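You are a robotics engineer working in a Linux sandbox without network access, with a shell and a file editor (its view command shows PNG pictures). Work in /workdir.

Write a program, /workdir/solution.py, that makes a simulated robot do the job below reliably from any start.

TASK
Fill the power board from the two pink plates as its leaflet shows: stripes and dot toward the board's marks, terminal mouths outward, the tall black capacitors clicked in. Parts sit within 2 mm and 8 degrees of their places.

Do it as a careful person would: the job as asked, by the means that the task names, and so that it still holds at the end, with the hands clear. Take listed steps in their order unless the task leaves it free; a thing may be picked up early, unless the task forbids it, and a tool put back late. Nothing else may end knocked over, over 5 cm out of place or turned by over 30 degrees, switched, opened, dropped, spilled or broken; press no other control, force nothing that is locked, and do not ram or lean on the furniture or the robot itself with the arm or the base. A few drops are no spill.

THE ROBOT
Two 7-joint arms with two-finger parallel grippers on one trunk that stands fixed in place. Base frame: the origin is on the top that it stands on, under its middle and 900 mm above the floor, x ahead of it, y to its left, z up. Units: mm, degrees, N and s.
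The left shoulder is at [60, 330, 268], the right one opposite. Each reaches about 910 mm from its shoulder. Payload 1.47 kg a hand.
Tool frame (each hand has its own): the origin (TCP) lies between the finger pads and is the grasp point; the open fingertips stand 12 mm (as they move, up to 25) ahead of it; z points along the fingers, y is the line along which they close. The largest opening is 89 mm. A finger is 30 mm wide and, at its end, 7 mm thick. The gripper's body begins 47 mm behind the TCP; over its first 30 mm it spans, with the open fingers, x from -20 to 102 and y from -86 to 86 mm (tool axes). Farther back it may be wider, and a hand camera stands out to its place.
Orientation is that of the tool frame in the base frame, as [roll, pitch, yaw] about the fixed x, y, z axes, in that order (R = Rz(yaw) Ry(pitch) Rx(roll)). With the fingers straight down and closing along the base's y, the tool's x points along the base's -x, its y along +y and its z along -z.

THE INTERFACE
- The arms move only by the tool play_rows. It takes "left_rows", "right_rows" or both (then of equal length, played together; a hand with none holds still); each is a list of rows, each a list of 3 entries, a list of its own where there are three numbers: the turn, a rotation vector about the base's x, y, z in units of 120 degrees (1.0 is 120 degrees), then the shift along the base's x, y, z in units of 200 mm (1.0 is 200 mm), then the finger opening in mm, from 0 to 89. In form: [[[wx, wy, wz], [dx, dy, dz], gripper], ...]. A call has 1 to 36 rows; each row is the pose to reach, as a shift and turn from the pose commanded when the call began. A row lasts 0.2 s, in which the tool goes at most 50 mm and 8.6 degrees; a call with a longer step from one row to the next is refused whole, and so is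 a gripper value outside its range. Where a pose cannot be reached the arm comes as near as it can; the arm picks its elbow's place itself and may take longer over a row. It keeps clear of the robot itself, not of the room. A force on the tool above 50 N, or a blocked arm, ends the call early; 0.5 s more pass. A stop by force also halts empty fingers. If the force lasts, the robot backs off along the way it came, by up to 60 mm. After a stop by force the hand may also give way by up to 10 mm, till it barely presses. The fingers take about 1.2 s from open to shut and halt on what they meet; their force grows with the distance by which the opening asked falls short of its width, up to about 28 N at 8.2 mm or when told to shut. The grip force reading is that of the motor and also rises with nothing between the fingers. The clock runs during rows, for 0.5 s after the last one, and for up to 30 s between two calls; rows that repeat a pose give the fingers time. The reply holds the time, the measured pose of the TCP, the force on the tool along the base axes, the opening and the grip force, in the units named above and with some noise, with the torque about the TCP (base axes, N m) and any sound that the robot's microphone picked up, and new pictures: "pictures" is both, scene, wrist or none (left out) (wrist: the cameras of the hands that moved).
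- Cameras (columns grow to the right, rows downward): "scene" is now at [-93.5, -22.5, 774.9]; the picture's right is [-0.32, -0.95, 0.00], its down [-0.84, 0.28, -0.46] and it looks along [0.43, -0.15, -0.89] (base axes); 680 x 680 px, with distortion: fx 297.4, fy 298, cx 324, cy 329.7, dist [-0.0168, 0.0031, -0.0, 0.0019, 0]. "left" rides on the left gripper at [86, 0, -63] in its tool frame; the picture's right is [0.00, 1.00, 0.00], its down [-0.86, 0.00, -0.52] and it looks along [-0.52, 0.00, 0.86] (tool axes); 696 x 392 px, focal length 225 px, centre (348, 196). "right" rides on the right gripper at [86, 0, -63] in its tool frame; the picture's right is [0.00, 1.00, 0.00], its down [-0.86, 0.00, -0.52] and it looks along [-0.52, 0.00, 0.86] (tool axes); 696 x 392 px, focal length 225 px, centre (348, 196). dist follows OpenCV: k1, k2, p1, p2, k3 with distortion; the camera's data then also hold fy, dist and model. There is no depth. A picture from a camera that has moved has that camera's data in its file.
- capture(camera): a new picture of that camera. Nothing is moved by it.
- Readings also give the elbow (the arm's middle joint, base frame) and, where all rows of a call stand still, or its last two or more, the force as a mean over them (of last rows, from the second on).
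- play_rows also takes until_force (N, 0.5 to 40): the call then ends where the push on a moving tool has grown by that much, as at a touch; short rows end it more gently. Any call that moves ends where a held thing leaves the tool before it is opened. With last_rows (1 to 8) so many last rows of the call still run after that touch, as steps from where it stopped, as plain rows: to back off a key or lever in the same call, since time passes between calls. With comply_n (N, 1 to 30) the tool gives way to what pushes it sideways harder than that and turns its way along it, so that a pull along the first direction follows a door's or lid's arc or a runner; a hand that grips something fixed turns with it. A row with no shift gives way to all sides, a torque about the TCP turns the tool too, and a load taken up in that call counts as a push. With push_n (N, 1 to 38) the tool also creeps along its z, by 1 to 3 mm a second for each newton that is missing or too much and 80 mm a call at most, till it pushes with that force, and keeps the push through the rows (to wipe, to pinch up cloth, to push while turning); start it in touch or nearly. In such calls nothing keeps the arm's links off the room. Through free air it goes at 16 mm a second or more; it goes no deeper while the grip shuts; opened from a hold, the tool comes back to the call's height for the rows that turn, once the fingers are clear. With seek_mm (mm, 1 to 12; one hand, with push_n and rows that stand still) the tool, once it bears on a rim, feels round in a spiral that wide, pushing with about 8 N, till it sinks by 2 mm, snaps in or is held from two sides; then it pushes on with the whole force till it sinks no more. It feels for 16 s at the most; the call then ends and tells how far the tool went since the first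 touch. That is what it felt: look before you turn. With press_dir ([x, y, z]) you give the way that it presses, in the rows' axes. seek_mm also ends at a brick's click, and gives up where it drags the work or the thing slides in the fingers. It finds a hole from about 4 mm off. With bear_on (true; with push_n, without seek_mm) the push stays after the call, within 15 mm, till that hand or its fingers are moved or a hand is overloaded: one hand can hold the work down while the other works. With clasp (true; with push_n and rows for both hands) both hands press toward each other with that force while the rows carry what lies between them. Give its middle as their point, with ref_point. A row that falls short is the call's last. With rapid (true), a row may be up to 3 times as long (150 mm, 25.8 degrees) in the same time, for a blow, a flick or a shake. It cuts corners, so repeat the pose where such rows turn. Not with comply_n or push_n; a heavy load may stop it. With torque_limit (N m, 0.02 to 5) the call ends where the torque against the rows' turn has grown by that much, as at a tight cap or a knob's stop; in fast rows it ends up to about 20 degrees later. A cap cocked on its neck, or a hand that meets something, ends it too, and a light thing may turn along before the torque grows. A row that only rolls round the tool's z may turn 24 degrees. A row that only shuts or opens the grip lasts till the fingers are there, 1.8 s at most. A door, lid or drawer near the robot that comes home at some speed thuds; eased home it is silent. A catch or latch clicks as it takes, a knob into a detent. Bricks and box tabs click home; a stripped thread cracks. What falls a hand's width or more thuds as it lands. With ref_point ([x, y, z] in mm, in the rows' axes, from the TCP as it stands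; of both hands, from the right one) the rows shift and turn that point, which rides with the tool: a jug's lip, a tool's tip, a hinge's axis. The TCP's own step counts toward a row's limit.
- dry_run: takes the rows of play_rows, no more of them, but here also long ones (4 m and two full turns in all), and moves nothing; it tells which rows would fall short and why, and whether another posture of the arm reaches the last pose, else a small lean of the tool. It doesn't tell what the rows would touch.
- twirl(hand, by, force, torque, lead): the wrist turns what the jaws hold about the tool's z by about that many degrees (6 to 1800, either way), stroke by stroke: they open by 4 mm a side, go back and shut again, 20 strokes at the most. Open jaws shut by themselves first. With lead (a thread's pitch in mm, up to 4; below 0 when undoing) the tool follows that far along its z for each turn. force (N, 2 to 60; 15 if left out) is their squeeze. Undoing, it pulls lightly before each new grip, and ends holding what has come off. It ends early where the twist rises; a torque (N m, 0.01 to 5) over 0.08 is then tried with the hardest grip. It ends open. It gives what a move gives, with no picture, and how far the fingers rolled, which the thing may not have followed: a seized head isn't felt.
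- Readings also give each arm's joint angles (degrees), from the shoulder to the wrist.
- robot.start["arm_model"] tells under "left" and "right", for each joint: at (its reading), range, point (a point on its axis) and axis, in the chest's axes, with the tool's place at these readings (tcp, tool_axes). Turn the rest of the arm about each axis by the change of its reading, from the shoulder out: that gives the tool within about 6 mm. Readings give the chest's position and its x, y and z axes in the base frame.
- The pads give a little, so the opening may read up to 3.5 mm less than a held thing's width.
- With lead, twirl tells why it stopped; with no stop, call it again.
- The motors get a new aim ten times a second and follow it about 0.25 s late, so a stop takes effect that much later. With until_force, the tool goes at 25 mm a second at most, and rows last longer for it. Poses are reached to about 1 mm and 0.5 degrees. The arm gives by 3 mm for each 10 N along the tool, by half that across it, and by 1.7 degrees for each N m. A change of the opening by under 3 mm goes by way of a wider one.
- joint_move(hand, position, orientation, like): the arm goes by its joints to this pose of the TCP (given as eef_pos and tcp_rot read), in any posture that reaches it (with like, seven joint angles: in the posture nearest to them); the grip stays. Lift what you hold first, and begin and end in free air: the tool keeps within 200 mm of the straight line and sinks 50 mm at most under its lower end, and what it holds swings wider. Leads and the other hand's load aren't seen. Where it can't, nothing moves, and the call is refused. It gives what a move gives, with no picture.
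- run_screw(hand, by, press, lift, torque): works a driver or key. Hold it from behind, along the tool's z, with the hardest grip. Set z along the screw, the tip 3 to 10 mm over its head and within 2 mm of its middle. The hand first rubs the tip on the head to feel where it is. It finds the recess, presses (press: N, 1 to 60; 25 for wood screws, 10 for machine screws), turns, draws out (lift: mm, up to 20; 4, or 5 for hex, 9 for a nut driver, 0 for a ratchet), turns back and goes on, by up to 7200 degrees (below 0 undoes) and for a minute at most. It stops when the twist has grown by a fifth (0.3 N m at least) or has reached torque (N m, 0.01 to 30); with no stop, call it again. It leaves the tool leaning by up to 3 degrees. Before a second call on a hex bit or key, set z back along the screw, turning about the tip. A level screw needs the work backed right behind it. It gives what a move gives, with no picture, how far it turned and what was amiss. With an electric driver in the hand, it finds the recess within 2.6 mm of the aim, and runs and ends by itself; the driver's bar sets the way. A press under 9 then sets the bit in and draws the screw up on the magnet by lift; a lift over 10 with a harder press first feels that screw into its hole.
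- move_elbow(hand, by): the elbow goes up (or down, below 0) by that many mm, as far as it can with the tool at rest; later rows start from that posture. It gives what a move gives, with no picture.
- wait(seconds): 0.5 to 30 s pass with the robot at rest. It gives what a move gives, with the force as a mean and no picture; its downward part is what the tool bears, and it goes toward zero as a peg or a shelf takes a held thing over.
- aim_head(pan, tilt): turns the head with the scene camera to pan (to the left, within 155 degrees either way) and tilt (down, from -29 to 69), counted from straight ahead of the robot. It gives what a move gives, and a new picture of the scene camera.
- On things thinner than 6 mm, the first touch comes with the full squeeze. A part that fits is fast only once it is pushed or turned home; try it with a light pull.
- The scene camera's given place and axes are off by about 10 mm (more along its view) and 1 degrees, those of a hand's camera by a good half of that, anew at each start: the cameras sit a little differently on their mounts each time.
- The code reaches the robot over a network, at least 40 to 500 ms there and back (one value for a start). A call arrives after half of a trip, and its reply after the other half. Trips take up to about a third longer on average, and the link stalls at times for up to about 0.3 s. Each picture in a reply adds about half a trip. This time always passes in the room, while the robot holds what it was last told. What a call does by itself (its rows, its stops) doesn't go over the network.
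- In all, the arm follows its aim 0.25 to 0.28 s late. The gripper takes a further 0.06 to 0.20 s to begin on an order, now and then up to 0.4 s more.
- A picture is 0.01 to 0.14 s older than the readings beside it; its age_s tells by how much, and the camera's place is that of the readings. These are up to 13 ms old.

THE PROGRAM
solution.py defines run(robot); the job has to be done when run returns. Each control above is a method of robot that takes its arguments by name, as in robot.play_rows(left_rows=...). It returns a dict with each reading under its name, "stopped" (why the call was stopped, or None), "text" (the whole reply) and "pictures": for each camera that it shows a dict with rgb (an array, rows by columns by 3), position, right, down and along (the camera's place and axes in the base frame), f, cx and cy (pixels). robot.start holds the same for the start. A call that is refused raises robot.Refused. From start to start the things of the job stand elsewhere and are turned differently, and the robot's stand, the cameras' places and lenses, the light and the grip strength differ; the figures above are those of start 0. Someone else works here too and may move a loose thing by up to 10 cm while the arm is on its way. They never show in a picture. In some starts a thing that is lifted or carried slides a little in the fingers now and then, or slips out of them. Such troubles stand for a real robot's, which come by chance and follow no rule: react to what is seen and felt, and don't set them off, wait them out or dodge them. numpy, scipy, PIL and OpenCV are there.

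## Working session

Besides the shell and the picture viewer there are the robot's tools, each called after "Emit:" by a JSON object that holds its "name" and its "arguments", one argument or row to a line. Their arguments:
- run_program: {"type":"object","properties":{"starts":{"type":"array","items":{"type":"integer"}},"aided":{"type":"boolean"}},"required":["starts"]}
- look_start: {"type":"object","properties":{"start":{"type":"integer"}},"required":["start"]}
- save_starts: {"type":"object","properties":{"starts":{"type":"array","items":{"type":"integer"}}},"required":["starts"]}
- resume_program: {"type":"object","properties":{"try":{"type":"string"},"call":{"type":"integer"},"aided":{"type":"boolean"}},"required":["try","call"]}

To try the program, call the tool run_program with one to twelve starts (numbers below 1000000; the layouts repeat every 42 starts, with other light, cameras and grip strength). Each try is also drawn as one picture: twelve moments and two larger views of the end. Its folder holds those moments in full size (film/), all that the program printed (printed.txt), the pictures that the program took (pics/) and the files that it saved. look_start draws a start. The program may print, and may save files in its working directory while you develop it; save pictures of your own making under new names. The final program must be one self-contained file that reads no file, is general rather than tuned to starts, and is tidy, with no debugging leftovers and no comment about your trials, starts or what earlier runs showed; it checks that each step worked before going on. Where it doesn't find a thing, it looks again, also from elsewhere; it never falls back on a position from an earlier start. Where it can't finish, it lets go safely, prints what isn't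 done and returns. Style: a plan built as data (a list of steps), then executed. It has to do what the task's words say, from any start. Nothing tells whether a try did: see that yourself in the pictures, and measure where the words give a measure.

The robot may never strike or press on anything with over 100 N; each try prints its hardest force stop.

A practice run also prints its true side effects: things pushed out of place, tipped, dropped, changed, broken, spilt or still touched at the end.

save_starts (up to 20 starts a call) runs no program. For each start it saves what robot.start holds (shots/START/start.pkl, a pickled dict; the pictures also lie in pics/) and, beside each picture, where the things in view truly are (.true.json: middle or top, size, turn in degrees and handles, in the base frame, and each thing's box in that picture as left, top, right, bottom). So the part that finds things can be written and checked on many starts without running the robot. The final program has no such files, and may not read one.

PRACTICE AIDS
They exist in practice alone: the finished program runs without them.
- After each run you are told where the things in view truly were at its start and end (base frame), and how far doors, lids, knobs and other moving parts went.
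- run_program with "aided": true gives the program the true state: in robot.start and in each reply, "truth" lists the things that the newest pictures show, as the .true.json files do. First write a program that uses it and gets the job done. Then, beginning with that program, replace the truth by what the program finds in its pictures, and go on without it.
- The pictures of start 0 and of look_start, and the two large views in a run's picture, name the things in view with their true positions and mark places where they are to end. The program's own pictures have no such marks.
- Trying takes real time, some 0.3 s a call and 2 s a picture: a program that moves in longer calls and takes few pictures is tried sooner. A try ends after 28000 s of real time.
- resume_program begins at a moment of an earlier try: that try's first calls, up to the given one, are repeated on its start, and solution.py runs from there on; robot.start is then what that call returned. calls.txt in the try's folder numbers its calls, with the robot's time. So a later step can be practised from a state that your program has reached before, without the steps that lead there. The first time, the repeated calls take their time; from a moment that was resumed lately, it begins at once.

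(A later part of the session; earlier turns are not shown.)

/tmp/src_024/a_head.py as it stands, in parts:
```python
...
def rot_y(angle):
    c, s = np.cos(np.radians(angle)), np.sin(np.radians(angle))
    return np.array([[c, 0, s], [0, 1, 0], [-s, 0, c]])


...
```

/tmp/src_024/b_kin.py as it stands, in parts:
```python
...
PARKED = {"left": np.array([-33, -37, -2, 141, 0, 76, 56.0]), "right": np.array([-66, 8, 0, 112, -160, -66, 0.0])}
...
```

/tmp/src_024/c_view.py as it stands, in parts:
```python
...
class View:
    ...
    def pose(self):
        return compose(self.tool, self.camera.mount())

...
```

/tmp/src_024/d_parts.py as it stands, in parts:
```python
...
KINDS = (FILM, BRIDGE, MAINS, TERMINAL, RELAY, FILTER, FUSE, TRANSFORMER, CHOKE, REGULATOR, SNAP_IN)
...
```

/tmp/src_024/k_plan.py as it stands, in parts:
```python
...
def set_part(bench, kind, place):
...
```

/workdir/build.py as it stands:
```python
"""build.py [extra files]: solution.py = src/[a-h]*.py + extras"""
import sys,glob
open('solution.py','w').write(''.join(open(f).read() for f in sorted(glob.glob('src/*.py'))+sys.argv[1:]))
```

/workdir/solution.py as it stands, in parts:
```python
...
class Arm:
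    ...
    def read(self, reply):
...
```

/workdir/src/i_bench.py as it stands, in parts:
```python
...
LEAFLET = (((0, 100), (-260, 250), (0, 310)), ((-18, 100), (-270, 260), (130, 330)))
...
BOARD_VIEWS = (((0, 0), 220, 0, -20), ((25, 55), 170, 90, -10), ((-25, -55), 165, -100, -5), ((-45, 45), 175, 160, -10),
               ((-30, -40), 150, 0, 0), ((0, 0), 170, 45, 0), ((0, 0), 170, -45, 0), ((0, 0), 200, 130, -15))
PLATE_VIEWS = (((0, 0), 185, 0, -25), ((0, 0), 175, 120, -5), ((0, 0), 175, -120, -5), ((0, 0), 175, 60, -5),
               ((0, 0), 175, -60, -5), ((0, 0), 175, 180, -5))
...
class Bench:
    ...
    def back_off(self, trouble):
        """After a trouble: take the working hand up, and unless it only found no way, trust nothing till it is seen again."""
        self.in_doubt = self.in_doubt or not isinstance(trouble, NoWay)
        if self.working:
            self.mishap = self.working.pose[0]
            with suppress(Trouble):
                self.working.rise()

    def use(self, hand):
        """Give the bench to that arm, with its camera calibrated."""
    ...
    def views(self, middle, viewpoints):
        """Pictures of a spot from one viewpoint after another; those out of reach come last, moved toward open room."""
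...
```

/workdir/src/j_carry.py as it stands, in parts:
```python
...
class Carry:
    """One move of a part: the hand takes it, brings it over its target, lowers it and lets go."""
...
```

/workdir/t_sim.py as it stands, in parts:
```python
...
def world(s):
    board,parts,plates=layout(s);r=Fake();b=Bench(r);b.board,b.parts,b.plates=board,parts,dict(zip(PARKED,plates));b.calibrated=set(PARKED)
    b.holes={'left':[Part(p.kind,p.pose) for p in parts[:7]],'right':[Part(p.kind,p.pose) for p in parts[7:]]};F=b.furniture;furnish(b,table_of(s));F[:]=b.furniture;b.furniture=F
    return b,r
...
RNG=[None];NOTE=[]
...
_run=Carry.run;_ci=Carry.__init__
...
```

```bash
cd /workdir && export OMP_NUM_THREADS=1 OPENBLAS_NUM_THREADS=1 && python build.py && python -c "import solution; print(len(solution.PLAN))" && (python -m pyflakes solution.py 2>&1 | head) ; awk 'length>129' solution.py | wc -l; python - <<'E'
import ast,re
s=open('/workdir/solution.py').read();t=ast.parse(s)
names=set()
for n in ast.walk(t):
    if isinstance(n,(ast.FunctionDef,ast.ClassDef)): names.add(n.name)
for n in t.body:
    if isinstance(n,ast.Assign):
        for x in ast.walk(n):
            if isinstance(x,ast.Name) and isinstance(x.ctx,ast.Store): names.add(x.id)
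    if isinstance(n,(ast.Import,ast.ImportFrom)):
        for a in n.names: names.add(a.asname or a.name)
print([n for n in names if len(re.findall(r'\b'+re.escape(n)+r'\b',s))<2])
E
cat layouts.py; du -sh runs/* | sort -h | tail -30
```

```text
25
python3.13: No module named pyflakes
0
['__post_init__']
from dev import *
import json
LP=[('transformer',0,0,0),('reg',1,-72,270),('choke',-54,0,270),('bridge',-54,-72,0),('film',-100,0,270),('film',-100,-72,0),('mains',-146,-38,270)]
RP=[('fuse',0,0,0),('term',0,48,90),('term',0,96,270),('relay',46,16,270),('relay',46,86,90),('filter',94,0,180),('filter',94,48,90),('filter',94,96,270),('snap',144.5,24,0),('snap',144.5,84,90)]
def truths(s):
    T={}
    for f in glob.glob(f'/workdir/shots/{s%42}/pics/*.true.json'):
        for t in json.load(open(f))['things']: T[t['name']]=t
    return T
def layout(s):
    T=truths(s);g=lambda n,z:flat_pose(*T[n]['centre'][:2],z,T[n]['yaw'])
    parts=[Part(KEY[k],compose(g(n,12),flat_pose(x,y,0,a))) for n,P in (('potted transformer',LP),('upright fuse holder',RP)) for k,x,y,a in P]
    plates=[Block(g('potted transformer',12),((-176,31),(-107,31),(-12,0))),Block(g('upright fuse holder',12),((-31,175),(-21,117),(-12,0)))]
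    return g('solder pallet',19),parts,plates
def plan_pic(board,parts,plates,extra=(),k=0.33):
    im=np.full((int(620*k),int(1100*k),3),255,np.uint8)
    px=lambda P:np.round(np.c_[(450-P[:,1])*k,(560-P[:,0])*k]).astype(np.int32)
    def box(pose,r,c):
        cv2.polylines(im,[px(to_world(pose,[(r[0][a],r[1][b],0) for a,b in((0,0),(1,0),(1,1),(0,1))]))],True,c,1)
    box(board,((-129,129),(-98,98)),(0,128,0))
    for p in plates: box(p.pose,p.ranges,(150,100,255))
    for p in parts: box(p.pose,p.kind.ranges,(0,0,0))
    
    for c,r in(((60,330),64),((60,-330),64),((10,0),60)): cv2.circle(im,tuple(px(np.array([c]))[0]),int(r*k),(128,128,128),1)
    for e in extra: cv2.circle(im,tuple(px(np.array([e[:2]]))[0]),3,(0,0,255),-1)
    cv2.rectangle(im,(0,0),(im.shape[1]-1,im.shape[0]-1),(0,0,0));return im

def table_of(s):
    k=s%42;return flat_pose(-48-50*(k in DX),-580+50*(k in DY),0,0)
DX,DY=(21,),(14,33)
def furnish(b,table,leaf=None):
    b.table=table;foot,heading=leaf or (to_world(table,(515,280,0)),np.eye(3))
    pieces=[(table,r) for r in SHELF]+[((foot,heading@rot_y(30)),LEAFLET)]
    b.furniture=MAST+[Block(p,np.add(r,(-2,2))) for p,r in pieces]
1.5M	runs/020_start127
1.5M	runs/020_start129
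1.5M	runs/020_start130
1.5M	runs/020_start131
1.5M	runs/020_start132
1.6M	runs/020_start126
16M	runs/011_start12
16M	runs/011_start14
16M	runs/011_start23
16M	runs/011_start24
16M	runs/011_start30
16M	runs/011_start33
16M	runs/011_start40
16M	runs/011_start7
20M	runs/021_start182
27M	runs/009_start0
40M	runs/010_start0
123M	runs/021_start190
123M	runs/021_start231
131M	runs/021_start191
134M	runs/021_start201
138M	runs/021_start129
202M	runs/025_start315
202M	runs/025_start317
208M	runs/025_start320
230M	runs/018_start168
230M	runs/018_start169
232M	runs/025_start304
250M	runs/025_start311
261M	runs/025_start297
```

```bash
cd /workdir && cat src/i_bench.py
```

```text
# ---------------------------------------------------------------- knowing where things are

PLATE_HEIGHT = 12.0
HANDIEST_SPOT = np.array([280.0, -110, 0])
TABLE = Block(BASE, ((-300, 1000), (-1000, 1000), (-50, 0)))
MAST = [Block(BASE, ((-70, 102), (-30, 30), (60, 112))), Block(BASE, ((-50, 75), (-60, 60), (0, 60))),
        Block(flat_pose(10, 0, 0, 0), ((-38, 38), (-38, 38), (0, 900)), round=True)]
UNSEEN = Block(BASE, ((385, 900), (-900, 900), (0, 240)))
# From the table's corner: the shelf's side wall and board, what lies on it and under it, the rack, and spare parts.
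SHELF = (((498, 900), (527, 548), (0, 227)), ((499, 900), (548, 1500), (136, 157)),
         ((570, 900), (548, 1500), (157, 200)), ((565, 900), (548, 1500), (0, 45)), ((660, 900), (-300, 1500), (0, 900)))
SPARES = ((355, 415), (875, 1500), (0, 50))
# From the leaflet's foot, along its slope; its upper part, where the wrist passes, counts as thicker.
LEAFLET = (((0, 100), (-260, 250), (0, 310)), ((-18, 100), (-270, 260), (130, 330)))
# The pallet in the board's frame: its slab, and the rails and clamps on it.
PALLET = ((-129, 129), (-98, 98), (-BOARD_HEIGHT, 0))
PALLET_RIMS = ([((u - 5, u + 5), (-98, 98), (-BOARD_HEIGHT, 6)) for u in (-124, 124)]
               + [((u - 7, u + 7), (v - 5, v + 5), (0, 7)) for u, v in product((-114, 114), (-46, 31))])
# Viewpoints: where to aim from the thing's middle, the distance, the heading and the lean.
BENCH_VIEWS = (((290, -130), 340, 0, -28), ((270, -200), 340, 90, -28), ((290, -60), 340, 0, -28),
               ((270, -300), 340, 0, -28), ((270, -130), 340, -90, -28))
CORNER_VIEWS = (((140, -150), 340, 0, -28), ((150, -130), 350, 10, -25), ((130, -170), 330, -10, -28))
BOARD_VIEWS = (((0, 0), 220, 0, -20), ((25, 55), 170, 90, -10), ((-25, -55), 165, -100, -5), ((-45, 45), 175, 160, -10),
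               ((-30, -40), 150, 0, 0), ((0, 0), 170, 45, 0), ((0, 0), 170, -45, 0), ((0, 0), 200, 130, -15))
PLATE_VIEWS = (((0, 0), 185, 0, -25), ((0, 0), 175, 120, -5), ((0, 0), 175, -120, -5), ((0, 0), 175, 60, -5),
               ((0, 0), 175, -60, -5), ((0, 0), 175, 180, -5))
CLOSE_VIEWS = (((0, 0), 165, 0, -25), ((0, 0), 150, 120, 0), ((0, 0), 150, -120, 0), ((0, 0), 150, 50, 0),
               ((0, 0), 150, -50, 0), ((0, 0), 150, 180, 0), ((0, 0), 160, 0, 15), ((0, 0), 170, 90, -25),
               ((0, 0), 170, -90, -25), ((0, 0), 210, 25, 20), ((0, 0), 210, -25, 20))
WIDE_VIEWS = {"left": (((290, -130), 340, 0, -28), ((290, 50), 340, 0, -28)),
              "right": (((290, -130), 340, 0, -28), ((290, -330), 340, 0, -28))}
TIME_LIMIT = 3000
BOARD_DOUBT = np.array([2, 2, 0.3, 0.02, 0.02, 0.7])


def like(pose, earlier):
    """A rectangle's pose, turned by half a turn if that brings it nearer to the earlier one."""
    return turned(pose, 180 * (angle_between(pose[1], earlier[1]) > 90))


class Bench:
    """The work place: the arms, the board, the plates with their holes, and the parts."""

    def __init__(self, robot):
        self.furniture, self.table = MAST + [UNSEEN], None
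        self.arms = {hand: Arm(robot, hand, self.furniture) for hand in PARKED}
        self.working, self.calibrated = None, set()
        self.board = self.board_patch = None
        self.plate_patches, self.plates, self.holes = {}, {}, {}
        self.parts, self.leads, self.barred, self.staged = [], [], [], []
        self.first_views, self.first_poses = {}, []
        self.in_doubt, self.checked, self.mishap, self.searches = False, False, 0 * Z, Counter()

    # ------------------------------------------------------------ the books

    def others(self, *parts):
        return [other for other in self.parts if other not in parts]

    def forget(self, *parts):
        """Strike parts off the books; where they were is kept as a lead."""
        self.parts, self.leads = self.others(*parts), [*parts, *self.leads]

    def note(self, part):
        self.parts.append(part)
        self.leads = [lead for lead in self.leads if lead.kind in self.missing()]

    def missing(self):
        known = Counter(part.kind for part in self.parts)
        return [kind for kind in KINDS for _ in kind.places[known[kind]:]]

    def is_late(self):
        return any(arm.reply["time"] > TIME_LIMIT for arm in self.arms.values())

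    def is_set(self, place):
        return any(part.place == place for part in self.parts)

    def seats(self, kind, place):
        return [compose(self.board, flat_pose(*place, 0, turn)) for turn in ((0, 180) if kind.two_way else (0,))]

    def place_of(self, kind, pose):
        """The place on the board on which a part with that pose sits as it should, or None."""
        return next((place for place in kind.places for seat in self.seats(kind, place)
                     if length(pose[0] - seat[0]) < 3.2 and angle_between(pose[1], seat[1]) < 6), None)

    def free_holes(self, kind):
        """The poses in which a part of that kind stands in empty holes: of the plates, and of the board unless it clicks."""
        poses = [hole.pose for hole in chain(*self.holes.values()) if hole.kind is kind]
        poses += [self.seats(kind, place)[0] for place in kind.places if not kind.clicks]
        return [pose for pose in poses if all(length(part.pose[0] - pose[0]) > 12 for part in self.parts)]

    def is_in_holes(self, pose):
        """Whether a part with that pose stands flat on the board or a plate, its pins sunk."""
        level = self.on_floor(pose[0])[2]
        return level > 0 and abs(pose[0][2] - level) < 2 and is_level(pose)

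    def floors(self):
        return [TABLE, Block(self.board, PALLET), *self.plates.values()]

    def on_floor(self, points):
        """The points under or over these that lie on the table, the board or a plate."""
        spots = points * (1.0, 1.0, 0.0)
        for floor in self.floors()[1:]:
            spots[..., 2] = np.where(floor.distance(spots + Z * 5) < 0, floor.pose[0][2], spots[..., 2])
        return spots

    def open_spots(self, step):
        """Spots all over the bench, but for the furniture and the spare parts."""
        spots = self.on_floor(grid(250, 460, step).reshape(-1, 3) + (275, -130, 0))
        on_table = to_local(self.table, spots)[:, :2].min(axis=1) > 0
        return spots[on_table & (distance_from(self.furniture + [Block(self.table, SPARES)], spots + Z * 5) > 3)]

    def room(self, *but):
        things = [block_of(part) for part in self.others(*but)] + [Block(self.board, ranges) for ranges in PALLET_RIMS]
        return Room(self.furniture, self.floors(), things + [Block(self.table, SPARES)], self.barred)

    def skyline(self, *but):
        """What a carried part has to pass over; all of the board counts as high as the tallest thing on it."""
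        room = self.room(*but)
        tallest = max([6] + [part.kind.ranges[2, 1] for part in self.others(*but) if part.place])
        return room.floors + room.things + [Block(self.board, ((-110, 110), (-80, 80), (0, tallest)))]

    def hands_for(self, spot):
        return ("left", "right") if spot[1] > self.board[0][1] else ("right", "left")

    def parts_on(self, floor):
        return [part for part in self.parts if floor.distance(part.middle * (1, 1, 0) + Z * 5) < 0]

    def move_board(self, board):
        for part in self.parts_on(Block(self.board, PALLET)) if self.board else ():
            part.pose = compose(board, compose(invert(self.board), part.pose))
        self.board = board

    # ------------------------------------------------------------ the arms

    def clear_start(self):
        """Bring the left hand out from over the shelf, and both hands to the sides."""
        left = self.arms["left"]
        left.glide(shifted(left.aim, Z * max(0, 310 - left.aim[0][2])), step=45)
        left.glide((np.array([330.0, 0, 330]), left.aim[1]), step=45)
        for hand, arm in self.arms.items():
            arm.travel([PARKED[hand]])
        self.working = self.arms["right"]

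    def park(self):
        if self.working:
            self.working.travel([PARKED[self.working.hand]])
            self.working = None

    def back_off(self, trouble):
        """After a trouble: take the working hand up, and unless it only found no way, trust nothing till it is seen again."""
        self.in_doubt = self.in_doubt or not isinstance(trouble, NoWay)
        if self.working:
            self.mishap = self.working.pose[0]
            with suppress(Trouble):
                self.working.rise()

    def use(self, hand):
        """Give the bench to that arm, with its camera calibrated."""
        if self.working is not self.arms[hand]:
            self.park()
            self.working = self.arms[hand]
        if hand not in self.calibrated:
            self.calibrate()
        return self.working

    def views(self, middle, viewpoints):
        """Pictures of a spot from one viewpoint after another; those out of reach come last, moved toward open room."""
        arm, untaken = self.working or self.use("right"), list(viewpoints)
        if arm.load is None and arm.grip < WIDE_OPEN:
            arm.move(grip=WIDE_OPEN)
        for leeway, (aim, *stance) in product((0, 35, 70), viewpoints):
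            shift = X * np.clip(HANDIEST_SPOT[0] - middle[0], -leeway, leeway)
            if (aim, *stance) in untaken:
                with suppress(NoWay):
                    yield arm.look_at(middle + np.r_[aim, 0] + shift, *stance)
                    untaken.remove((aim, *stance))

    # ------------------------------------------------------------ looking

    def overview(self):
        """Find roughly where the board and the two plates lie."""
        for view in self.views(Z * PLATE_HEIGHT, BENCH_VIEWS):
            boards = patches(view, view.greenish, BOARD_HEIGHT, 9000)
            plates = patches(view, view.pinkish, PLATE_HEIGHT, 9000)
            if boards and len(plates) >= 2:
                self.board_patch = boards[0]
                self.plate_patches = dict(zip(PARKED, sorted(plates[:2], key=lambda patch: -patch[0][1])))
                return view
        raise Trouble("the board and the two pink plates were not all seen")

    def look_round(self):
        """Find the things on the bench, and the furniture: roughly, and exactly once the camera is calibrated."""
        overview, corner = self.overview(), next(self.views(0 * Z, CORNER_VIEWS), None)
        if corner is None:
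            raise Trouble("the table's corner could not be looked at")
        self.place_furniture(overview, corner, 20)
        self.use("right")
        self.place_furniture(overview, corner, 1.5)

    def place_furniture(self, overview, corner, slack):
        self.table = find_table(corner)
        foot, heading = find_leaflet(overview, self.table)
        pieces = chain(product([self.table], SHELF), product([(foot, heading @ rot_y(30))], LEAFLET))
        self.furniture[:] = MAST + [Block(pose, np.add(ranges, (-slack, slack))) for pose, ranges in pieces]

    def calibrate(self):
        """Learn from the board's pads how the working hand's camera sits, and where the board is."""
        arm = self.working
        for _ in range(3):
            sightings = []
            for view in self.views(self.board_patch[0], BOARD_VIEWS):
                rough = spot_board(view, BOARD_HEIGHT)
                if rough:
                    board = rough
                    sightings.append((view, *find_pads(view, rough)))
                if len(sightings) == 5:
                    break
            if len(sightings) >= 3:
                board, misfit = calibrate(arm.camera, sightings, board)
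                if misfit < 0.4:
                    self.move_board(board)
                    self.calibrated.add(arm.hand)
                    return
            arm.camera.error = np.zeros(7)
            self.overview()
        raise Trouble("the board's pads were not seen well enough")

    def survey(self, side):
        """Find the parts that stand in the plate on that side, and which way round each is."""
        self.use(side)
        viewing = self.views(self.plate_patches[side][0], PLATE_VIEWS)
        views = list(islice(viewing, 3))
        pose, half = plate_outline(views, self.plate_patches[side][0])
        pose = like(pose, self.plates[side].pose) if side in self.plates else pose
        self.plates[side] = Block(pose, ((-half[0], half[0]), (-half[1], half[1]), (-PLATE_HEIGHT, 0)))
        places = to_world(pose, grid(*half - 5, 3).reshape(-1, 3))
        while True:
            parts = find_parts(views, places, self.missing())
            measures = [measure_standing(views, part, [other for other in parts if other is not part]) for part in parts]
            for part, (_, margin) in zip(parts, measures):
                part.sure = margin > 40
            unclear = [part for part, (share, _) in zip(parts, measures) if share <= 0.5]
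            view = not all(part.sure or part in unclear for part in parts) and next(viewing, None)
            if not view:
                break
            views.append(view)
        self.parts += parts
        self.forget(*unclear)
        self.holes[side] = [Part(part.kind, part.pose) for part in parts if part not in unclear]
        self.in_doubt = bool(self.missing())

    def wide_views(self, hand):
        self.use(hand)
        return [(viewpoint, view) for viewpoint in WIDE_VIEWS[hand] for view in self.views(Z * PLATE_HEIGHT, [viewpoint])]

    def remember(self):
        """Keep pictures of the whole bench, to tell later what has come to lie on it."""
        self.first_views = {(hand, viewpoint): view for hand in PARKED for viewpoint, view in self.wide_views(hand)}
        self.first_poses = [floor.pose for floor in self.floors()]

    def follow_board(self, view, near=None):
        """Bring the board's pose up to date from a picture, by its pads or else by the parts set on it."""
        start = near or self.board
        board = track_board(view, start)
        fitted = [part for part in self.parts if part.place]
        if board is None and len(fitted) > 3:
            solids = [solid.placed(compose(invert(self.board), part.pose)) for part in fitted for solid in part.solids]
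            pose, share = fit_part([view], Assembly(solids, flat_pose(*start[0][:2], BOARD_HEIGHT, yaw_of(start[1]))),
                                   BOARD_DOUBT, self.others(*fitted))
            board = flat_pose(*pose[0], yaw_of(pose[1])) if share > 0.55 else None
        if board is not None:
            self.move_board(board)
        return board is not None
```

```bash
cd /workdir && export OMP_NUM_THREADS=1 OPENBLAS_NUM_THREADS=1 && rm -rf runs/018_* runs/021_start{190,231,191,201,129} && python - <<'E'
s=open('layouts.py').read()
s=s.replace("+[((foot,heading@rot_y(30)),LEAFLET)]","+[((foot,heading@rot_y(30)),r) for r in LEAFLET]")
open('layouts.py','w').write(s)
E
cat > t_all.py <<'E'
"""t_all.py FIRST LAST: the routine job offline on layouts"""
from t_sim import *
import t_sim
def job(n):
    RNG[0]=np.random.default_rng(n);b,rob=world(n);out=[];t=time.time()
    def run(s): rob.width=s.hold.width;t_sim._run(s)
    Carry.run=run;M.pin_stand=lambda *a,**k:None
    for k in KINDS:
        for p in k.places:
            for i in range(3):
                try: set_part(b,k,p);break
                except Trouble as e: out.append(k.name[:6]+'!'+str(e)[:40]);b.back_off(e)
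            else: out.append('FAIL')
    nv=[]
    for h in PARKED:
        b.use(h);nv.append(len(list(islice(b.views(b.board[0],BOARD_VIEWS),5))));nv.append(len(list(islice(b.views(b.plates[h].pose[0],PLATE_VIEWS),3))))
    return '%d %s %s jm %d %.0fs'%(n,out,nv,rob.n,time.time()-t)
if __name__=='__main__':
    for r in Pool(2).imap_unordered(job,[int(a) for a in sys.argv[1:]]): print(r,flush=True)
E
nohup python t_all.py 21 14 33 17 $(seq 0 13) 15 16 18 19 20 $(seq 22 32) $(seq 34 41) > /tmp/t_all.txt 2>&1 &
sleep 240; cat /tmp/t_all.txt
```

```text
14 [] [5, 0, 5, 3] jm 77 28s
21 [] [5, 3, 5, 3] jm 92 35s
33 [] [5, 3, 5, 3] jm 79 24s
0 [] [5, 3, 5, 3] jm 80 18s
17 [] [5, 0, 5, 3] jm 90 37s
1 [] [5, 3, 5, 3] jm 82 18s
2 [] [5, 3, 5, 3] jm 89 23s
3 [] [5, 3, 5, 3] jm 90 24s
4 [] [5, 3, 5, 3] jm 89 20s
6 [] [5, 3, 5, 3] jm 90 23s
5 [] [5, 3, 5, 3] jm 87 28s
8 [] [5, 3, 5, 3] jm 85 20s
7 [] [5, 3, 5, 3] jm 88 31s
9 [] [5, 3, 5, 3] jm 87 19s
10 [] [5, 3, 5, 3] jm 87 25s
11 [] [5, 3, 5, 3] jm 90 22s
13 [] [5, 3, 5, 3] jm 82 19s
12 [] [5, 3, 5, 3] jm 86 29s
```

Emit:
{"name": "run_program", "arguments": {
  "starts": [337,340,344,348,350,352,357,360,364,369,372,377]
}}

```text
start 337: the program ran to its end; ended at 850 s after 459 calls; force stops 0; side effects: none; picture: runs/026_start337/film.png
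truly, at the start (base frame, mm): solder pallet middle [324.0, -205.0, 12.0], turned -98.0 degrees; potted transformer middle [329.0, 117.0, 25.0], turned 8.0 degrees; finned regulator middle [337.0, 45.0, 27.0], turned -82.0 degrees; ring choke middle [276.0, 109.0, 24.0], turned -82.0 degrees; bridge rectifier middle [286.0, 38.0, 14.0], turned 8.0 degrees; film capacitor middle [230.0, 102.0, 18.0], turned -82.0 degrees; film capacitor middle [240.0, 31.0, 18.0], turned 8.0 degrees; mains terminal middle [190.0, 58.0, 18.0], turned -82.0 degrees; filter capacitor middle [298.0, -397.0, 21.0], turned -85.0 degrees; filter capacitor middle [303.0, -445.0, 21.0], turned 95.0 degrees; filter capacitor middle [307.0, -492.0, 21.0], turned -175.0 degrees; upright fuse holder middle [213.0, -500.0, 21.0], turned 5.0 degrees; output relay middle [251.0, -411.0, 19.0], turned 95.0 degrees; output relay middle [258.0, -481.0, 19.0], turned -85.0 degrees; output terminal middle [205.0, -405.0, 18.0], turned -85.0 degrees; output terminal middle [209.0, -453.0, 18.0], turned 95.0 degrees
truly, at the end (base frame, mm): solder pallet middle [323.0, -205.0, 12.0], turned -98.0 degrees; potted transformer middle [385.0, -138.0, 32.0], turned -98.0 degrees; finned regulator middle [361.0, -293.0, 35.0], turned -98.0 degrees; ring choke middle [343.0, -123.0, 31.0], turned -98.0 degrees; bridge rectifier middle [337.0, -165.0, 21.0], turned -98.0 degrees; film capacitor middle [307.0, -118.0, 25.0], turned -98.0 degrees; film capacitor middle [302.0, -162.0, 25.0], turned 82.0 degrees; mains terminal middle [270.0, -126.0, 25.0], turned -98.0 degrees; filter capacitor middle [323.0, -267.0, 28.0], turned -98.0 degrees; filter capacitor middle [331.0, -202.0, 28.0], turned -98.0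 degrees; filter capacitor middle [327.0, -235.0, 28.0], turned -99.0 degrees; upright fuse holder middle [318.0, -300.0, 29.0], turned 83.0 degrees; output relay middle [285.0, -276.0, 26.0], turned -98.0 degrees; output relay middle [293.0, -223.0, 26.0], turned -98.0 degrees; output terminal middle [257.0, -218.0, 25.0], turned -98.0 degrees; output terminal middle [249.0, -271.0, 25.0], turned -98.0 degrees
The board is filled.

start 340: the program ran to its end; ended at 895 s after 473 calls; force stops 0; side effects: none; picture: runs/026_start340/film.png
truly, at the start (base frame, mm): solder pallet middle [285.0, -229.0, 12.0], turned -100.0 degrees; potted transformer middle [347.0, 80.0, 25.0], turned -13.0 degrees; finned regulator middle [328.0, 11.0, 27.0], turned -103.0 degrees; ring choke middle [294.0, 93.0, 24.0], turned -103.0 degrees; bridge rectifier middle [278.0, 23.0, 14.0], turned -13.0 degrees; film capacitor middle [250.0, 103.0, 18.0], turned -103.0 degrees; film capacitor middle [233.0, 33.0, 18.0], turned -13.0 degrees; mains terminal middle [196.0, 77.0, 18.0], turned -103.0 degrees; filter capacitor middle [360.0, -423.0, 21.0], turned -95.0 degrees; filter capacitor middle [352.0, -518.0, 21.0], turned 175.0 degrees; upright fuse holder middle [259.0, -510.0, 21.0], turned -5.0 degrees; output relay middle [312.0, -428.0, 19.0], turned 85.0 degrees; output relay middle [306.0, -498.0, 19.0], turned -95.0 degrees; output terminal middle [267.0, -414.0, 18.0], turned -95.0 degrees; output terminal middle [263.0, -462.0, 18.0], turned 85.0 degrees; snap-in capacitor middle [410.0, -435.0, 28.0], turned 85.0 degrees
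truly, at the end (base frame, mm): solder pallet middle [285.0, -229.0, 12.0], turned -100.0 degrees; potted transformer middle [350.0, -163.0, 32.0], turned -100.0 degrees; finned regulator middle [320.0, -319.0, 35.0], turned -100.0 degrees; ring choke middle [308.0, -148.0, 31.0], turned -100.0 degrees; bridge rectifier middle [301.0, -190.0, 21.0], turned -100.0 degrees; film capacitor middle [265.0, -185.0, 25.0], turned -100.0 degrees; film capacitor middle [273.0, -142.0, 25.0], turned 80.0 degrees; mains terminal middle [235.0, -149.0, 25.0], turned -100.0 degrees; filter capacitor middle [283.0, -292.0, 28.0], turned -101.0 degrees; filter capacitor middle [294.0, -227.0, 28.0], turned -101.0 degrees; filter capacitor middle [288.0, -260.0, 28.0], turned -101.0 degrees; upright fuse holder middle [277.0, -323.0, 29.0], turned 79.0 degrees; output relay middle [254.0, -246.0, 26.0], turned -100.0 degrees; output relay middle [244.0, -299.0, 26.0], turned -100.0 degrees; output terminal middle [218.0, -239.0, 25.0], turned -100.0 degrees; output terminal middle [209.0, -293.0, 25.0], turned -100.0 degrees
The board is filled.

start 344: the program ran to its end; ended at 775 s after 445 calls; force stops 0; side effects: none; picture: runs/026_start344/film.png
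truly, at the start (base frame, mm): solder pallet middle [327.0, -224.0, 12.0], turned -92.0 degrees; potted transformer middle [376.0, 96.0, 25.0], turned 5.0 degrees; finned regulator middle [380.0, 24.0, 27.0], turned -85.0 degrees; ring choke middle [322.0, 91.0, 24.0], turned -85.0 degrees; bridge rectifier middle [329.0, 19.0, 14.0], turned 5.0 degrees; film capacitor middle [276.0, 86.0, 18.0], turned -85.0 degrees; film capacitor middle [283.0, 15.0, 18.0], turned 5.0 degrees; mains terminal middle [234.0, 44.0, 18.0], turned -85.0 degrees; filter capacitor middle [316.0, -413.0, 21.0], turned -91.0 degrees; filter capacitor middle [315.0, -461.0, 21.0], turned 89.0 degrees; filter capacitor middle [315.0, -509.0, 21.0], turned 179.0 degrees; upright fuse holder middle [221.0, -508.0, 21.0], turned -1.0 degrees; output relay middle [268.0, -423.0, 19.0], turned 89.0 degrees; output relay middle [267.0, -493.0, 19.0], turned -91.0 degrees; output terminal middle [222.0, -412.0, 18.0], turned -91.0 degrees; output terminal middle [221.0, -460.0, 18.0], turned 89.0 degrees
truly, at the end (base frame, mm): solder pallet middle [326.0, -223.0, 12.0], turned -91.0 degrees; potted transformer middle [380.0, -149.0, 32.0], turned -92.0 degrees; finned regulator middle [375.0, -306.0, 35.0], turned -91.0 degrees; ring choke middle [336.0, -139.0, 31.0], turned -91.0 degrees; bridge rectifier middle [335.0, -181.0, 21.0], turned -92.0 degrees; film capacitor middle [300.0, -183.0, 25.0], turned -92.0 degrees; film capacitor middle [301.0, -139.0, 25.0], turned 89.0 degrees; mains terminal middle [264.0, -152.0, 25.0], turned -91.0 degrees; filter capacitor middle [333.0, -286.0, 28.0], turned -93.0 degrees; filter capacitor middle [334.0, -220.0, 28.0], turned -92.0 degrees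; filter capacitor middle [334.0, -253.0, 28.0], turned -91.0 degrees; upright fuse holder middle [332.0, -317.0, 29.0], turned 89.0 degrees; output relay middle [297.0, -299.0, 26.0], turned -92.0 degrees; output relay middle [298.0, -245.0, 26.0], turned -92.0 degrees; output terminal middle [262.0, -243.0, 25.0], turned -91.0 degrees; output terminal middle [261.0, -298.0, 25.0], turned -92.0 degrees
The board is filled.

start 348: the program ran to its end; ended at 835 s after 469 calls; force stops 0; side effects: none; picture: runs/026_start348/film.png
truly, at the start (base frame, mm): solder pallet middle [325.0, -205.0, 12.0], turned -83.0 degrees; potted transformer middle [351.0, 100.0, 25.0], turned -4.0 degrees; finned regulator middle [343.0, 29.0, 27.0], turned -94.0 degrees; ring choke middle [297.0, 104.0, 24.0], turned -94.0 degrees; bridge rectifier middle [292.0, 33.0, 14.0], turned -4.0 degrees; film capacitor middle [252.0, 108.0, 18.0], turned -94.0 degrees; film capacitor middle [246.0, 36.0, 18.0], turned -4.0 degrees; mains terminal middle [203.0, 74.0, 18.0], turned -94.0 degrees; filter capacitor middle [231.0, -419.0, 21.0], turned -89.0 degrees; filter capacitor middle [233.0, -467.0, 21.0], turned 91.0 degrees; filter capacitor middle [234.0, -515.0, 21.0], turned -179.0 degrees; upright fuse holder middle [140.0, -517.0, 21.0], turned 1.0 degrees; output relay middle [184.0, -430.0, 19.0], turned 91.0 degrees; output relay middle [186.0, -500.0, 19.0], turned -89.0 degrees; output terminal middle [137.0, -421.0, 18.0], turned -89.0 degrees; output terminal middle [139.0, -469.0, 18.0], turned 91.0 degrees
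truly, at the end (base frame, mm): solder pallet middle [325.0, -206.0, 12.0], turned -83.0 degrees; potted transformer middle [368.0, -123.0, 32.0], turned -83.0 degrees; finned regulator middle [385.0, -281.0, 35.0], turned -83.0 degrees; ring choke middle [323.0, -121.0, 31.0], turned -83.0 degrees; bridge rectifier middle [329.0, -163.0, 21.0], turned -83.0 degrees; film capacitor middle [293.0, -170.0, 25.0], turned -83.0 degrees; film capacitor middle [287.0, -126.0, 25.0], turned -83.0 degrees; mains terminal middle [253.0, -144.0, 25.0], turned -83.0 degrees; filter capacitor middle [341.0, -266.0, 28.0], turned -84.0 degrees; filter capacitor middle [333.0, -201.0, 28.0], turned -84.0 degrees; filter capacitor middle [337.0, -234.0, 28.0], turned -82.0 degrees; upright fuse holder middle [345.0, -298.0, 29.0], turned 98.0 degrees; output relay middle [306.0, -284.0, 26.0], turned -83.0 degrees; output relay middle [301.0, -230.0, 26.0], turned -83.0 degrees; output terminal middle [265.0, -236.0, 25.0], turned -83.0 degrees; output terminal middle [271.0, -289.0, 25.0], turned -83.0 degrees
The board is filled.

start 350: the program ran to its end; ended at 780 s after 464 calls; force stops 0; side effects: none; picture: runs/026_start350/film.png
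truly, at the start (base frame, mm): solder pallet middle [330.0, -189.0, 12.0], turned -87.0 degrees; potted transformer middle [429.0, 114.0, 25.0], turned -25.0 degrees; finned regulator middle [397.0, 50.0, 27.0], turned -115.0 degrees; ring choke middle [381.0, 137.0, 24.0], turned -115.0 degrees; bridge rectifier middle [350.0, 72.0, 14.0], turned -25.0 degrees; film capacitor middle [339.0, 157.0, 18.0], turned -115.0 degrees; film capacitor middle [308.0, 92.0, 18.0], turned -25.0 degrees; mains terminal middle [281.0, 142.0, 18.0], turned -115.0 degrees; filter capacitor middle [307.0, -377.0, 21.0], turned -91.0 degrees; filter capacitor middle [306.0, -425.0, 21.0], turned 89.0 degrees; filter capacitor middle [305.0, -473.0, 21.0], turned 179.0 degrees; upright fuse holder middle [211.0, -471.0, 21.0], turned -1.0 degrees; output relay middle [259.0, -386.0, 19.0], turned 89.0 degrees; output relay middle [257.0, -456.0, 19.0], turned -91.0 degrees; output terminal middle [213.0, -375.0, 18.0], turned -91.0 degrees; output terminal middle [212.0, -423.0, 18.0], turned 89.0 degrees
truly, at the end (base frame, mm): solder pallet middle [329.0, -188.0, 12.0], turned -87.0 degrees; potted transformer middle [376.0, -110.0, 32.0], turned -87.0 degrees; finned regulator middle [383.0, -268.0, 35.0], turned -87.0 degrees; ring choke middle [332.0, -104.0, 31.0], turned -87.0 degrees; bridge rectifier middle [334.0, -146.0, 21.0], turned -87.0 degrees; film capacitor middle [299.0, -150.0, 25.0], turned -86.0 degrees; film capacitor middle [296.0, -106.0, 25.0], turned 94.0 degrees; mains terminal middle [261.0, -122.0, 25.0], turned -86.0 degrees; filter capacitor middle [341.0, -250.0, 28.0], turned -86.0 degrees; filter capacitor middle [336.0, -184.0, 28.0],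 turned -86.0 degrees; filter capacitor middle [339.0, -217.0, 28.0], turned -88.0 degrees; upright fuse holder middle [342.0, -282.0, 29.0], turned 93.0 degrees; output relay middle [302.0, -212.0, 26.0], turned -87.0 degrees; output relay middle [305.0, -266.0, 26.0], turned -87.0 degrees; output terminal middle [266.0, -214.0, 25.0], turned -87.0 degrees; output terminal middle [269.0, -268.0, 25.0], turned -87.0 degrees
The board is filled.

start 352: the program ran to its end; ended at 732 s after 461 calls; force stops 0; side effects: none; picture: runs/026_start352/film.png
truly, at the start (base frame, mm): solder pallet middle [315.0, -224.0, 12.0], turned -85.0 degrees; potted transformer middle [429.0, 71.0, 25.0], turned -24.0 degrees; finned regulator middle [398.0, 6.0, 27.0], turned -114.0 degrees; ring choke middle [379.0, 93.0, 24.0], turned -114.0 degrees; bridge rectifier middle [350.0, 27.0, 14.0], turned -24.0 degrees; film capacitor middle [337.0, 111.0, 18.0], turned -114.0 degrees; film capacitor middle [308.0, 46.0, 18.0], turned -24.0 degrees; mains terminal middle [280.0, 95.0, 18.0], turned -114.0 degrees; filter capacitor middle [324.0, -412.0, 21.0], turned -91.0 degrees; filter capacitor middle [323.0, -460.0, 21.0], turned 89.0 degrees; filter capacitor middle [322.0, -508.0, 21.0], turned 179.0 degrees; upright fuse holder middle [228.0, -507.0, 21.0], turned -1.0 degrees; output relay middle [275.0, -421.0, 19.0], turned 89.0 degrees; output relay middle [275.0, -491.0, 19.0], turned -91.0 degrees; output terminal middle [230.0, -411.0, 18.0], turned -91.0 degrees; output terminal middle [229.0, -459.0, 18.0], turned 89.0 degrees
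truly, at the end (base frame, mm): solder pallet middle [315.0, -224.0, 12.0], turned -85.0 degrees; potted transformer middle [359.0, -143.0, 32.0], turned -85.0 degrees; finned regulator middle [371.0, -301.0, 35.0], turned -85.0 degrees; ring choke middle [315.0, -140.0, 31.0], turned -85.0 degrees; bridge rectifier middle [319.0, -181.0, 21.0], turned -85.0 degrees; film capacitor middle [283.0, -187.0, 25.0], turned -85.0 degrees; film capacitor middle [280.0, -143.0, 25.0], turned 95.0 degrees; mains terminal middle [244.0, -159.0, 25.0], turned -85.0 degrees; filter capacitor middle [328.0, -285.0, 28.0], turned -86.0 degrees; filter capacitor middle [325.0, -252.0, 28.0], turned -86.0 degrees; filter capacitor middle [322.0, -219.0, 28.0], turned -86.0 degrees; upright fuse holder middle [331.0, -317.0, 29.0], turned 94.0 degrees; output relay middle [294.0, -302.0, 26.0], turned -85.0 degrees; output relay middle [289.0, -248.0, 26.0], turned -85.0 degrees; output terminal middle [253.0, -251.0, 25.0], turned -85.0 degrees; output terminal middle [257.0, -306.0, 25.0], turned -85.0 degrees
The board is filled.

start 357: the program ran to its end; ended at 946 s after 568 calls; force stops 0; side effects: none; picture: runs/026_start357/film.png
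truly, at the start (base frame, mm): solder pallet middle [278.0, -231.0, 12.0], turned -90.0 degrees; potted transformer middle [361.0, 43.0, 25.0], turned -19.0 degrees; finned regulator middle [336.0, -24.0, 27.0], turned -109.0 degrees; ring choke middle [310.0, 61.0, 24.0], turned -109.0 degrees; bridge rectifier middle [287.0, -8.0, 14.0], turned -19.0 degrees; film capacitor middle [267.0, 75.0, 18.0], turned -109.0 degrees; film capacitor middle [243.0, 7.0, 18.0], turned -19.0 degrees; mains terminal middle [211.0, 54.0, 18.0], turned -109.0 degrees; filter capacitor middle [275.0, -415.0, 21.0], turned -93.0 degrees; filter capacitor middle [272.0, -463.0, 21.0], turned 87.0 degrees; filter capacitor middle [270.0, -511.0, 21.0], turned 177.0 degrees; upright fuse holder middle [176.0, -506.0, 21.0], turned -3.0 degrees; output relay middle [226.0, -423.0, 19.0], turned 87.0 degrees; output relay middle [223.0, -493.0, 19.0], turned -93.0 degrees; output terminal middle [181.0, -411.0, 18.0], turned -93.0 degrees; output terminal middle [179.0, -458.0, 18.0], turned 87.0 degrees
truly, at the end (base frame, mm): solder pallet middle [278.0, -231.0, 12.0], turned -90.0 degrees; potted transformer middle [329.0, -155.0, 32.0], turned -90.0 degrees; finned regulator middle [329.0, -313.0, 35.0], turned -90.0 degrees; ring choke middle [285.0, -148.0, 31.0], turned -89.0 degrees; bridge rectifier middle [286.0, -190.0, 21.0], turned -90.0 degrees; film capacitor middle [250.0, -192.0, 25.0], turned -90.0 degrees; film capacitor middle [249.0, -148.0, 25.0], turned -90.0 degrees; mains terminal middle [213.0, -162.0, 25.0], turned -90.0 degrees; filter capacitor middle [286.0, -293.0, 28.0], turned -90.0 degrees; filter capacitor middle [286.0, -227.0, 28.0], turned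 -89.0 degrees; filter capacitor middle [286.0, -260.0, 28.0], turned -90.0 degrees; upright fuse holder middle [287.0, -326.0, 29.0], turned 90.0 degrees; output relay middle [251.0, -307.0, 26.0], turned -90.0 degrees; output relay middle [250.0, -254.0, 26.0], turned -90.0 degrees; output terminal middle [214.0, -254.0, 25.0], turned -89.0 degrees; output terminal middle [214.0, -308.0, 25.0], turned -89.0 degrees
truly, parts that move: power strip switch turns from -7 (shut) to 7 (open) degrees: 7 at the start, 7 to 7 on the way, 7 at the end
Trouble in 'set the snap-in capacitor at (-14, 52)': the right arm was stopped on its way (stopped (right hand): the held thing left the tool; the commanded pose is now the measured one)
The board is filled.

start 360: the program ran to its end; ended at 711 s after 476 calls; force stops 0; side effects: none; picture: runs/026_start360/film.png
truly, at the start (base frame, mm): solder pallet middle [274.0, -204.0, 12.0], turned -87.0 degrees; potted transformer middle [321.0, 84.0, 25.0], turned 4.0 degrees; finned regulator middle [324.0, 12.0, 27.0], turned -86.0 degrees; ring choke middle [267.0, 80.0, 24.0], turned -86.0 degrees; bridge rectifier middle [272.0, 8.0, 14.0], turned 4.0 degrees; film capacitor middle [221.0, 77.0, 18.0], turned -86.0 degrees; film capacitor middle [227.0, 5.0, 18.0], turned 4.0 degrees; mains terminal middle [178.0, 35.0, 18.0], turned -86.0 degrees; filter capacitor middle [249.0, -388.0, 21.0], turned -88.0 degrees; filter capacitor middle [251.0, -436.0, 21.0], turned 92.0 degrees; filter capacitor middle [253.0, -484.0, 21.0], turned -178.0 degrees; upright fuse holder middle [159.0, -488.0, 21.0], turned 2.0 degrees; output relay middle [201.0, -400.0, 19.0], turned 92.0 degrees;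 output relay middle [204.0, -470.0, 19.0], turned -88.0 degrees; output terminal middle [155.0, -392.0, 18.0], turned -88.0 degrees; output terminal middle [157.0, -440.0, 18.0], turned 92.0 degrees
truly, at the end (base frame, mm): solder pallet middle [335.0, -181.0, 12.0], turned -88.0 degrees; potted transformer middle [384.0, -103.0, 32.0], turned -88.0 degrees; finned regulator middle [388.0, -262.0, 35.0], turned -88.0 degrees; ring choke middle [340.0, -97.0, 31.0], turned -88.0 degrees; bridge rectifier middle [342.0, -139.0, 21.0], turned -88.0 degrees; film capacitor middle [304.0, -99.0, 25.0], turned -87.0 degrees; film capacitor middle [306.0, -142.0, 25.0], turned 92.0 degrees; mains terminal middle [269.0, -113.0, 25.0], turned -88.0 degrees; filter capacitor middle [346.0, -243.0, 28.0], turned -89.0 degrees; filter capacitor middle [343.0, -177.0, 28.0], turned -89.0 degrees; filter capacitor middle [345.0, -210.0, 28.0], turned -88.0 degrees; upright fuse holder middle [346.0, -275.0, 29.0], turned 92.0 degrees; output relay middle [310.0, -258.0, 26.0], turned -88.0 degrees; output relay middle [308.0, -204.0, 26.0], turned -88.0 degrees; output terminal middle [272.0, -206.0, 25.0], turned -88.0 degrees; output terminal middle [274.0, -259.0, 25.0], turned -88.0 degrees
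The board is filled.

start 364: the program ran to its end; ended at 1041 s after 569 calls; force stops 0; side effects: none; picture: runs/026_start364/film.png
truly, at the start (base frame, mm): solder pallet middle [294.0, -206.0, 12.0], turned -85.0 degrees; potted transformer middle [369.0, 96.0, 25.0], turned 9.0 degrees; finned regulator middle [378.0, 25.0, 27.0], turned -81.0 degrees; ring choke middle [315.0, 87.0, 24.0], turned -81.0 degrees; bridge rectifier middle [327.0, 16.0, 14.0], turned 9.0 degrees; film capacitor middle [270.0, 80.0, 18.0], turned -81.0 degrees; film capacitor middle [282.0, 9.0, 18.0], turned 9.0 degrees; mains terminal middle [231.0, 35.0, 18.0], turned -81.0 degrees; filter capacitor middle [301.0, -422.0, 21.0], turned -93.0 degrees; filter capacitor middle [299.0, -470.0, 21.0], turned 87.0 degrees; filter capacitor middle [296.0, -518.0, 21.0], turned 177.0 degrees; upright fuse holder middle [202.0, -513.0, 21.0], turned -3.0 degrees; output relay middle [253.0, -430.0, 19.0], turned 87.0 degrees; output relay middle [249.0, -499.0, 19.0], turned -93.0 degrees; output terminal middle [208.0, -417.0, 18.0], turned -93.0 degrees; output terminal middle [205.0, -465.0, 18.0], turned 87.0 degrees
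truly, at the end (base frame, mm): solder pallet middle [293.0, -205.0, 12.0], turned -85.0 degrees; potted transformer middle [338.0, -125.0, 32.0], turned -84.0 degrees; finned regulator middle [350.0, -283.0, 35.0], turned -85.0 degrees; ring choke middle [294.0, -120.0, 31.0], turned -85.0 degrees; bridge rectifier middle [298.0, -163.0, 21.0], turned -85.0 degrees; film capacitor middle [258.0, -124.0, 25.0], turned -85.0 degrees; film capacitor middle [262.0, -168.0, 25.0], turned 95.0 degrees; mains terminal middle [223.0, -141.0, 25.0], turned -85.0 degrees; filter capacitor middle [306.0, -266.0, 28.0], turned -86.0 degrees; filter capacitor middle [304.0, -234.0, 28.0], turned -85.0 degrees; filter capacitor middle [301.0, -201.0, 28.0], turned -85.0 degrees; upright fuse holder middle [309.0, -298.0, 29.0], turned 97.0 degrees; output relay middle [272.0, -283.0, 26.0], turned -84.0 degrees; output relay middle [267.0, -229.0, 26.0], turned -85.0 degrees; output terminal middle [231.0, -233.0, 25.0], turned -84.0 degrees; output terminal middle [237.0, -287.0, 25.0], turned -85.0 degrees
Trouble in 'set the transformer at (-76, 52)': the left arm was stopped on its way (stopped (left hand): the held thing left the tool; the commanded pose is now the measured one)
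The board is filled.

start 369: the program ran to its end; ended at 719 s after 457 calls; force stops 0; side effects: none; picture: runs/026_start369/film.png
truly, at the start (base frame, mm): solder pallet middle [338.0, -190.0, 12.0], turned -93.0 degrees; potted transformer middle [283.0, 149.0, 25.0], turned 33.0 degrees; finned regulator middle [320.0, 88.0, 27.0], turned -57.0 degrees; ring choke middle [238.0, 120.0, 24.0], turned -57.0 degrees; bridge rectifier middle [277.0, 60.0, 14.0], turned 33.0 degrees; film capacitor middle [199.0, 95.0, 18.0], turned -57.0 degrees; film capacitor middle [238.0, 35.0, 18.0], turned 33.0 degrees; mains terminal middle [181.0, 38.0, 18.0], turned -57.0 degrees; filter capacitor middle [275.0, -384.0, 21.0], turned -94.0 degrees; filter capacitor middle [272.0, -432.0, 21.0], turned 86.0 degrees; filter capacitor middle [269.0, -480.0, 21.0], turned 176.0 degrees; upright fuse holder middle [175.0, -474.0, 21.0], turned -4.0 degrees; output relay middle [227.0, -391.0, 19.0], turned 86.0 degrees; output relay middle [222.0, -461.0, 19.0], turned -94.0 degrees; output terminal middle [181.0, -378.0, 18.0], turned -94.0 degrees; output terminal middle [178.0, -426.0, 18.0], turned 86.0 degrees
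truly, at the end (base frame, mm): solder pallet middle [338.0, -190.0, 12.0], turned -93.0 degrees; potted transformer middle [394.0, -117.0, 32.0], turned -93.0 degrees; finned regulator middle [384.0, -275.0, 35.0], turned -93.0 degrees; ring choke middle [350.0, -107.0, 31.0], turned -93.0 degrees; bridge rectifier middle [348.0, -149.0, 21.0], turned -93.0 degrees; film capacitor middle [314.0, -105.0, 25.0], turned -93.0 degrees; film capacitor middle [312.0, -149.0, 25.0], turned 87.0 degrees; mains terminal middle [277.0, -117.0, 25.0], turned -93.0 degrees; filter capacitor middle [343.0, -252.0, 28.0], turned -93.0 degrees; filter capacitor middle [346.0, -187.0, 28.0], turned -92.0 degrees; filter capacitor middle [344.0, -220.0, 28.0], turned -93.0 degrees; upright fuse holder middle [341.0, -284.0, 29.0], turned 89.0 degrees; output relay middle [306.0, -265.0, 26.0], turned -93.0 degrees; output relay middle [309.0, -211.0, 26.0], turned -93.0 degrees; output terminal middle [273.0, -209.0, 25.0], turned -93.0 degrees; output terminal middle [270.0, -263.0, 25.0], turned -93.0 degrees
The board is filled.

start 372: the program ran to its end; ended at 789 s after 458 calls; force stops 0; side effects: none; picture: runs/026_start372/film.png
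truly, at the start (base frame, mm): solder pallet middle [330.0, -203.0, 12.0], turned -85.0 degrees; potted transformer middle [388.0, 89.0, 25.0], turned -14.0 degrees; finned regulator middle [369.0, 20.0, 27.0], turned -104.0 degrees; ring choke middle [336.0, 102.0, 24.0], turned -104.0 degrees; bridge rectifier middle [319.0, 32.0, 14.0], turned -14.0 degrees; film capacitor middle [291.0, 113.0, 18.0], turned -104.0 degrees; film capacitor middle [274.0, 43.0, 18.0], turned -14.0 degrees; mains terminal middle [238.0, 87.0, 18.0], turned -104.0 degrees; filter capacitor middle [296.0, -394.0, 21.0], turned -78.0 degrees; filter capacitor middle [306.0, -441.0, 21.0], turned 102.0 degrees; filter capacitor middle [316.0, -488.0, 21.0], turned -168.0 degrees; upright fuse holder middle [224.0, -507.0, 21.0], turned 12.0 degrees; output relay middle [251.0, -413.0, 19.0], turned 102.0 degrees; output relay middle [265.0, -482.0, 19.0], turned -78.0 degrees; output terminal middle [204.0, -413.0, 18.0], turned -78.0 degrees; output terminal middle [214.0, -460.0, 18.0], turned 102.0 degrees
truly, at the end (base frame, mm): solder pallet middle [330.0, -203.0, 12.0], turned -85.0 degrees; potted transformer middle [375.0, -122.0, 32.0], turned -85.0 degrees; finned regulator middle [387.0, -280.0, 35.0], turned -85.0 degrees; ring choke middle [330.0, -118.0, 31.0], turned -85.0 degrees; bridge rectifier middle [334.0, -161.0, 21.0], turned -84.0 degrees; film capacitor middle [298.0, -166.0, 25.0], turned -85.0 degrees; film capacitor middle [294.0, -122.0, 25.0], turned -85.0 degrees; mains terminal middle [260.0, -139.0, 25.0], turned -84.0 degrees; filter capacitor middle [344.0, -264.0, 28.0], turned -85.0 degrees; filter capacitor middle [340.0, -231.0, 28.0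], turned -85.0 degrees; filter capacitor middle [337.0, -198.0, 28.0], turned -85.0 degrees; upright fuse holder middle [346.0, -296.0, 29.0], turned 96.0 degrees; output relay middle [309.0, -281.0, 26.0], turned -84.0 degrees; output relay middle [304.0, -227.0, 26.0], turned -85.0 degrees; output terminal middle [269.0, -231.0, 25.0], turned -85.0 degrees; output terminal middle [274.0, -284.0, 25.0], turned -85.0 degrees
The board is filled.

start 377: the program ran to its end; ended at 1219 s after 655 calls; force stops 0; side effects: none; picture: runs/026_start377/film.png
truly, at the start (base frame, mm): solder pallet middle [323.0, -208.0, 12.0], turned -98.0 degrees; potted transformer middle [394.0, 138.0, 25.0], turned 27.0 degrees; finned regulator middle [424.0, 72.0, 27.0], turned -63.0 degrees; ring choke middle [345.0, 113.0, 24.0], turned -63.0 degrees; bridge rectifier middle [378.0, 49.0, 14.0], turned 27.0 degrees; film capacitor middle [304.0, 93.0, 18.0], turned -63.0 degrees; film capacitor middle [336.0, 28.0, 18.0], turned 27.0 degrees; mains terminal middle [280.0, 38.0, 18.0], turned -63.0 degrees; filter capacitor middle [303.0, -430.0, 21.0], turned -88.0 degrees; filter capacitor middle [304.0, -478.0, 21.0], turned 92.0 degrees; filter capacitor middle [306.0, -526.0, 21.0], turned -178.0 degrees; upright fuse holder middle [212.0, -529.0, 21.0], turned 2.0 degrees; output relay middle [255.0, -441.0, 19.0], turned 92.0 degrees; output relay middle [257.0, -511.0, 19.0], turned -88.0 degrees; output terminal middle [209.0, -433.0, 18.0], turned -88.0 degrees; output terminal middle [210.0, -481.0, 18.0], turned 92.0 degrees
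truly, at the end (base frame, mm): solder pallet middle [321.0, -206.0, 12.0], turned -99.0 degrees; potted transformer middle [384.0, -139.0, 32.0], turned -99.0 degrees; finned regulator middle [358.0, -295.0, 35.0], turned -99.0 degrees; ring choke middle [342.0, -124.0, 31.0], turned -99.0 degrees; bridge rectifier middle [335.0, -166.0, 21.0], turned -99.0 degrees; film capacitor middle [299.0, -163.0, 25.0], turned -99.0 degrees; film capacitor middle [306.0, -119.0, 25.0], turned 81.0 degrees; mains terminal middle [268.0, -128.0, 25.0], turned -99.0 degrees; filter capacitor middle [325.0, -237.0, 28.0], turned -98.0 degrees; filter capacitor middle [330.0, -204.0, 28.0], turned -98.0 degrees; filter capacitor middle [320.0, -269.0, 28.0], turned -100.0 degrees; upright fuse holder middle [315.0, -301.0, 29.0], turned 83.0 degrees; output relay middle [282.0, -278.0, 26.0], turned -99.0 degrees; output relay middle [290.0, -224.0, 26.0], turned -99.0 degrees; output terminal middle [255.0, -219.0, 25.0], turned -99.0 degrees; output terminal middle [247.0, -272.0, 25.0], turned -99.0 degrees
Trouble in 'set the output relay at (76, -28)': the output relay is not between the fingers
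Trouble in 'set the filter capacitor at (29, 8)': the filter capacitor is not between the fingers
The board is filled.
```

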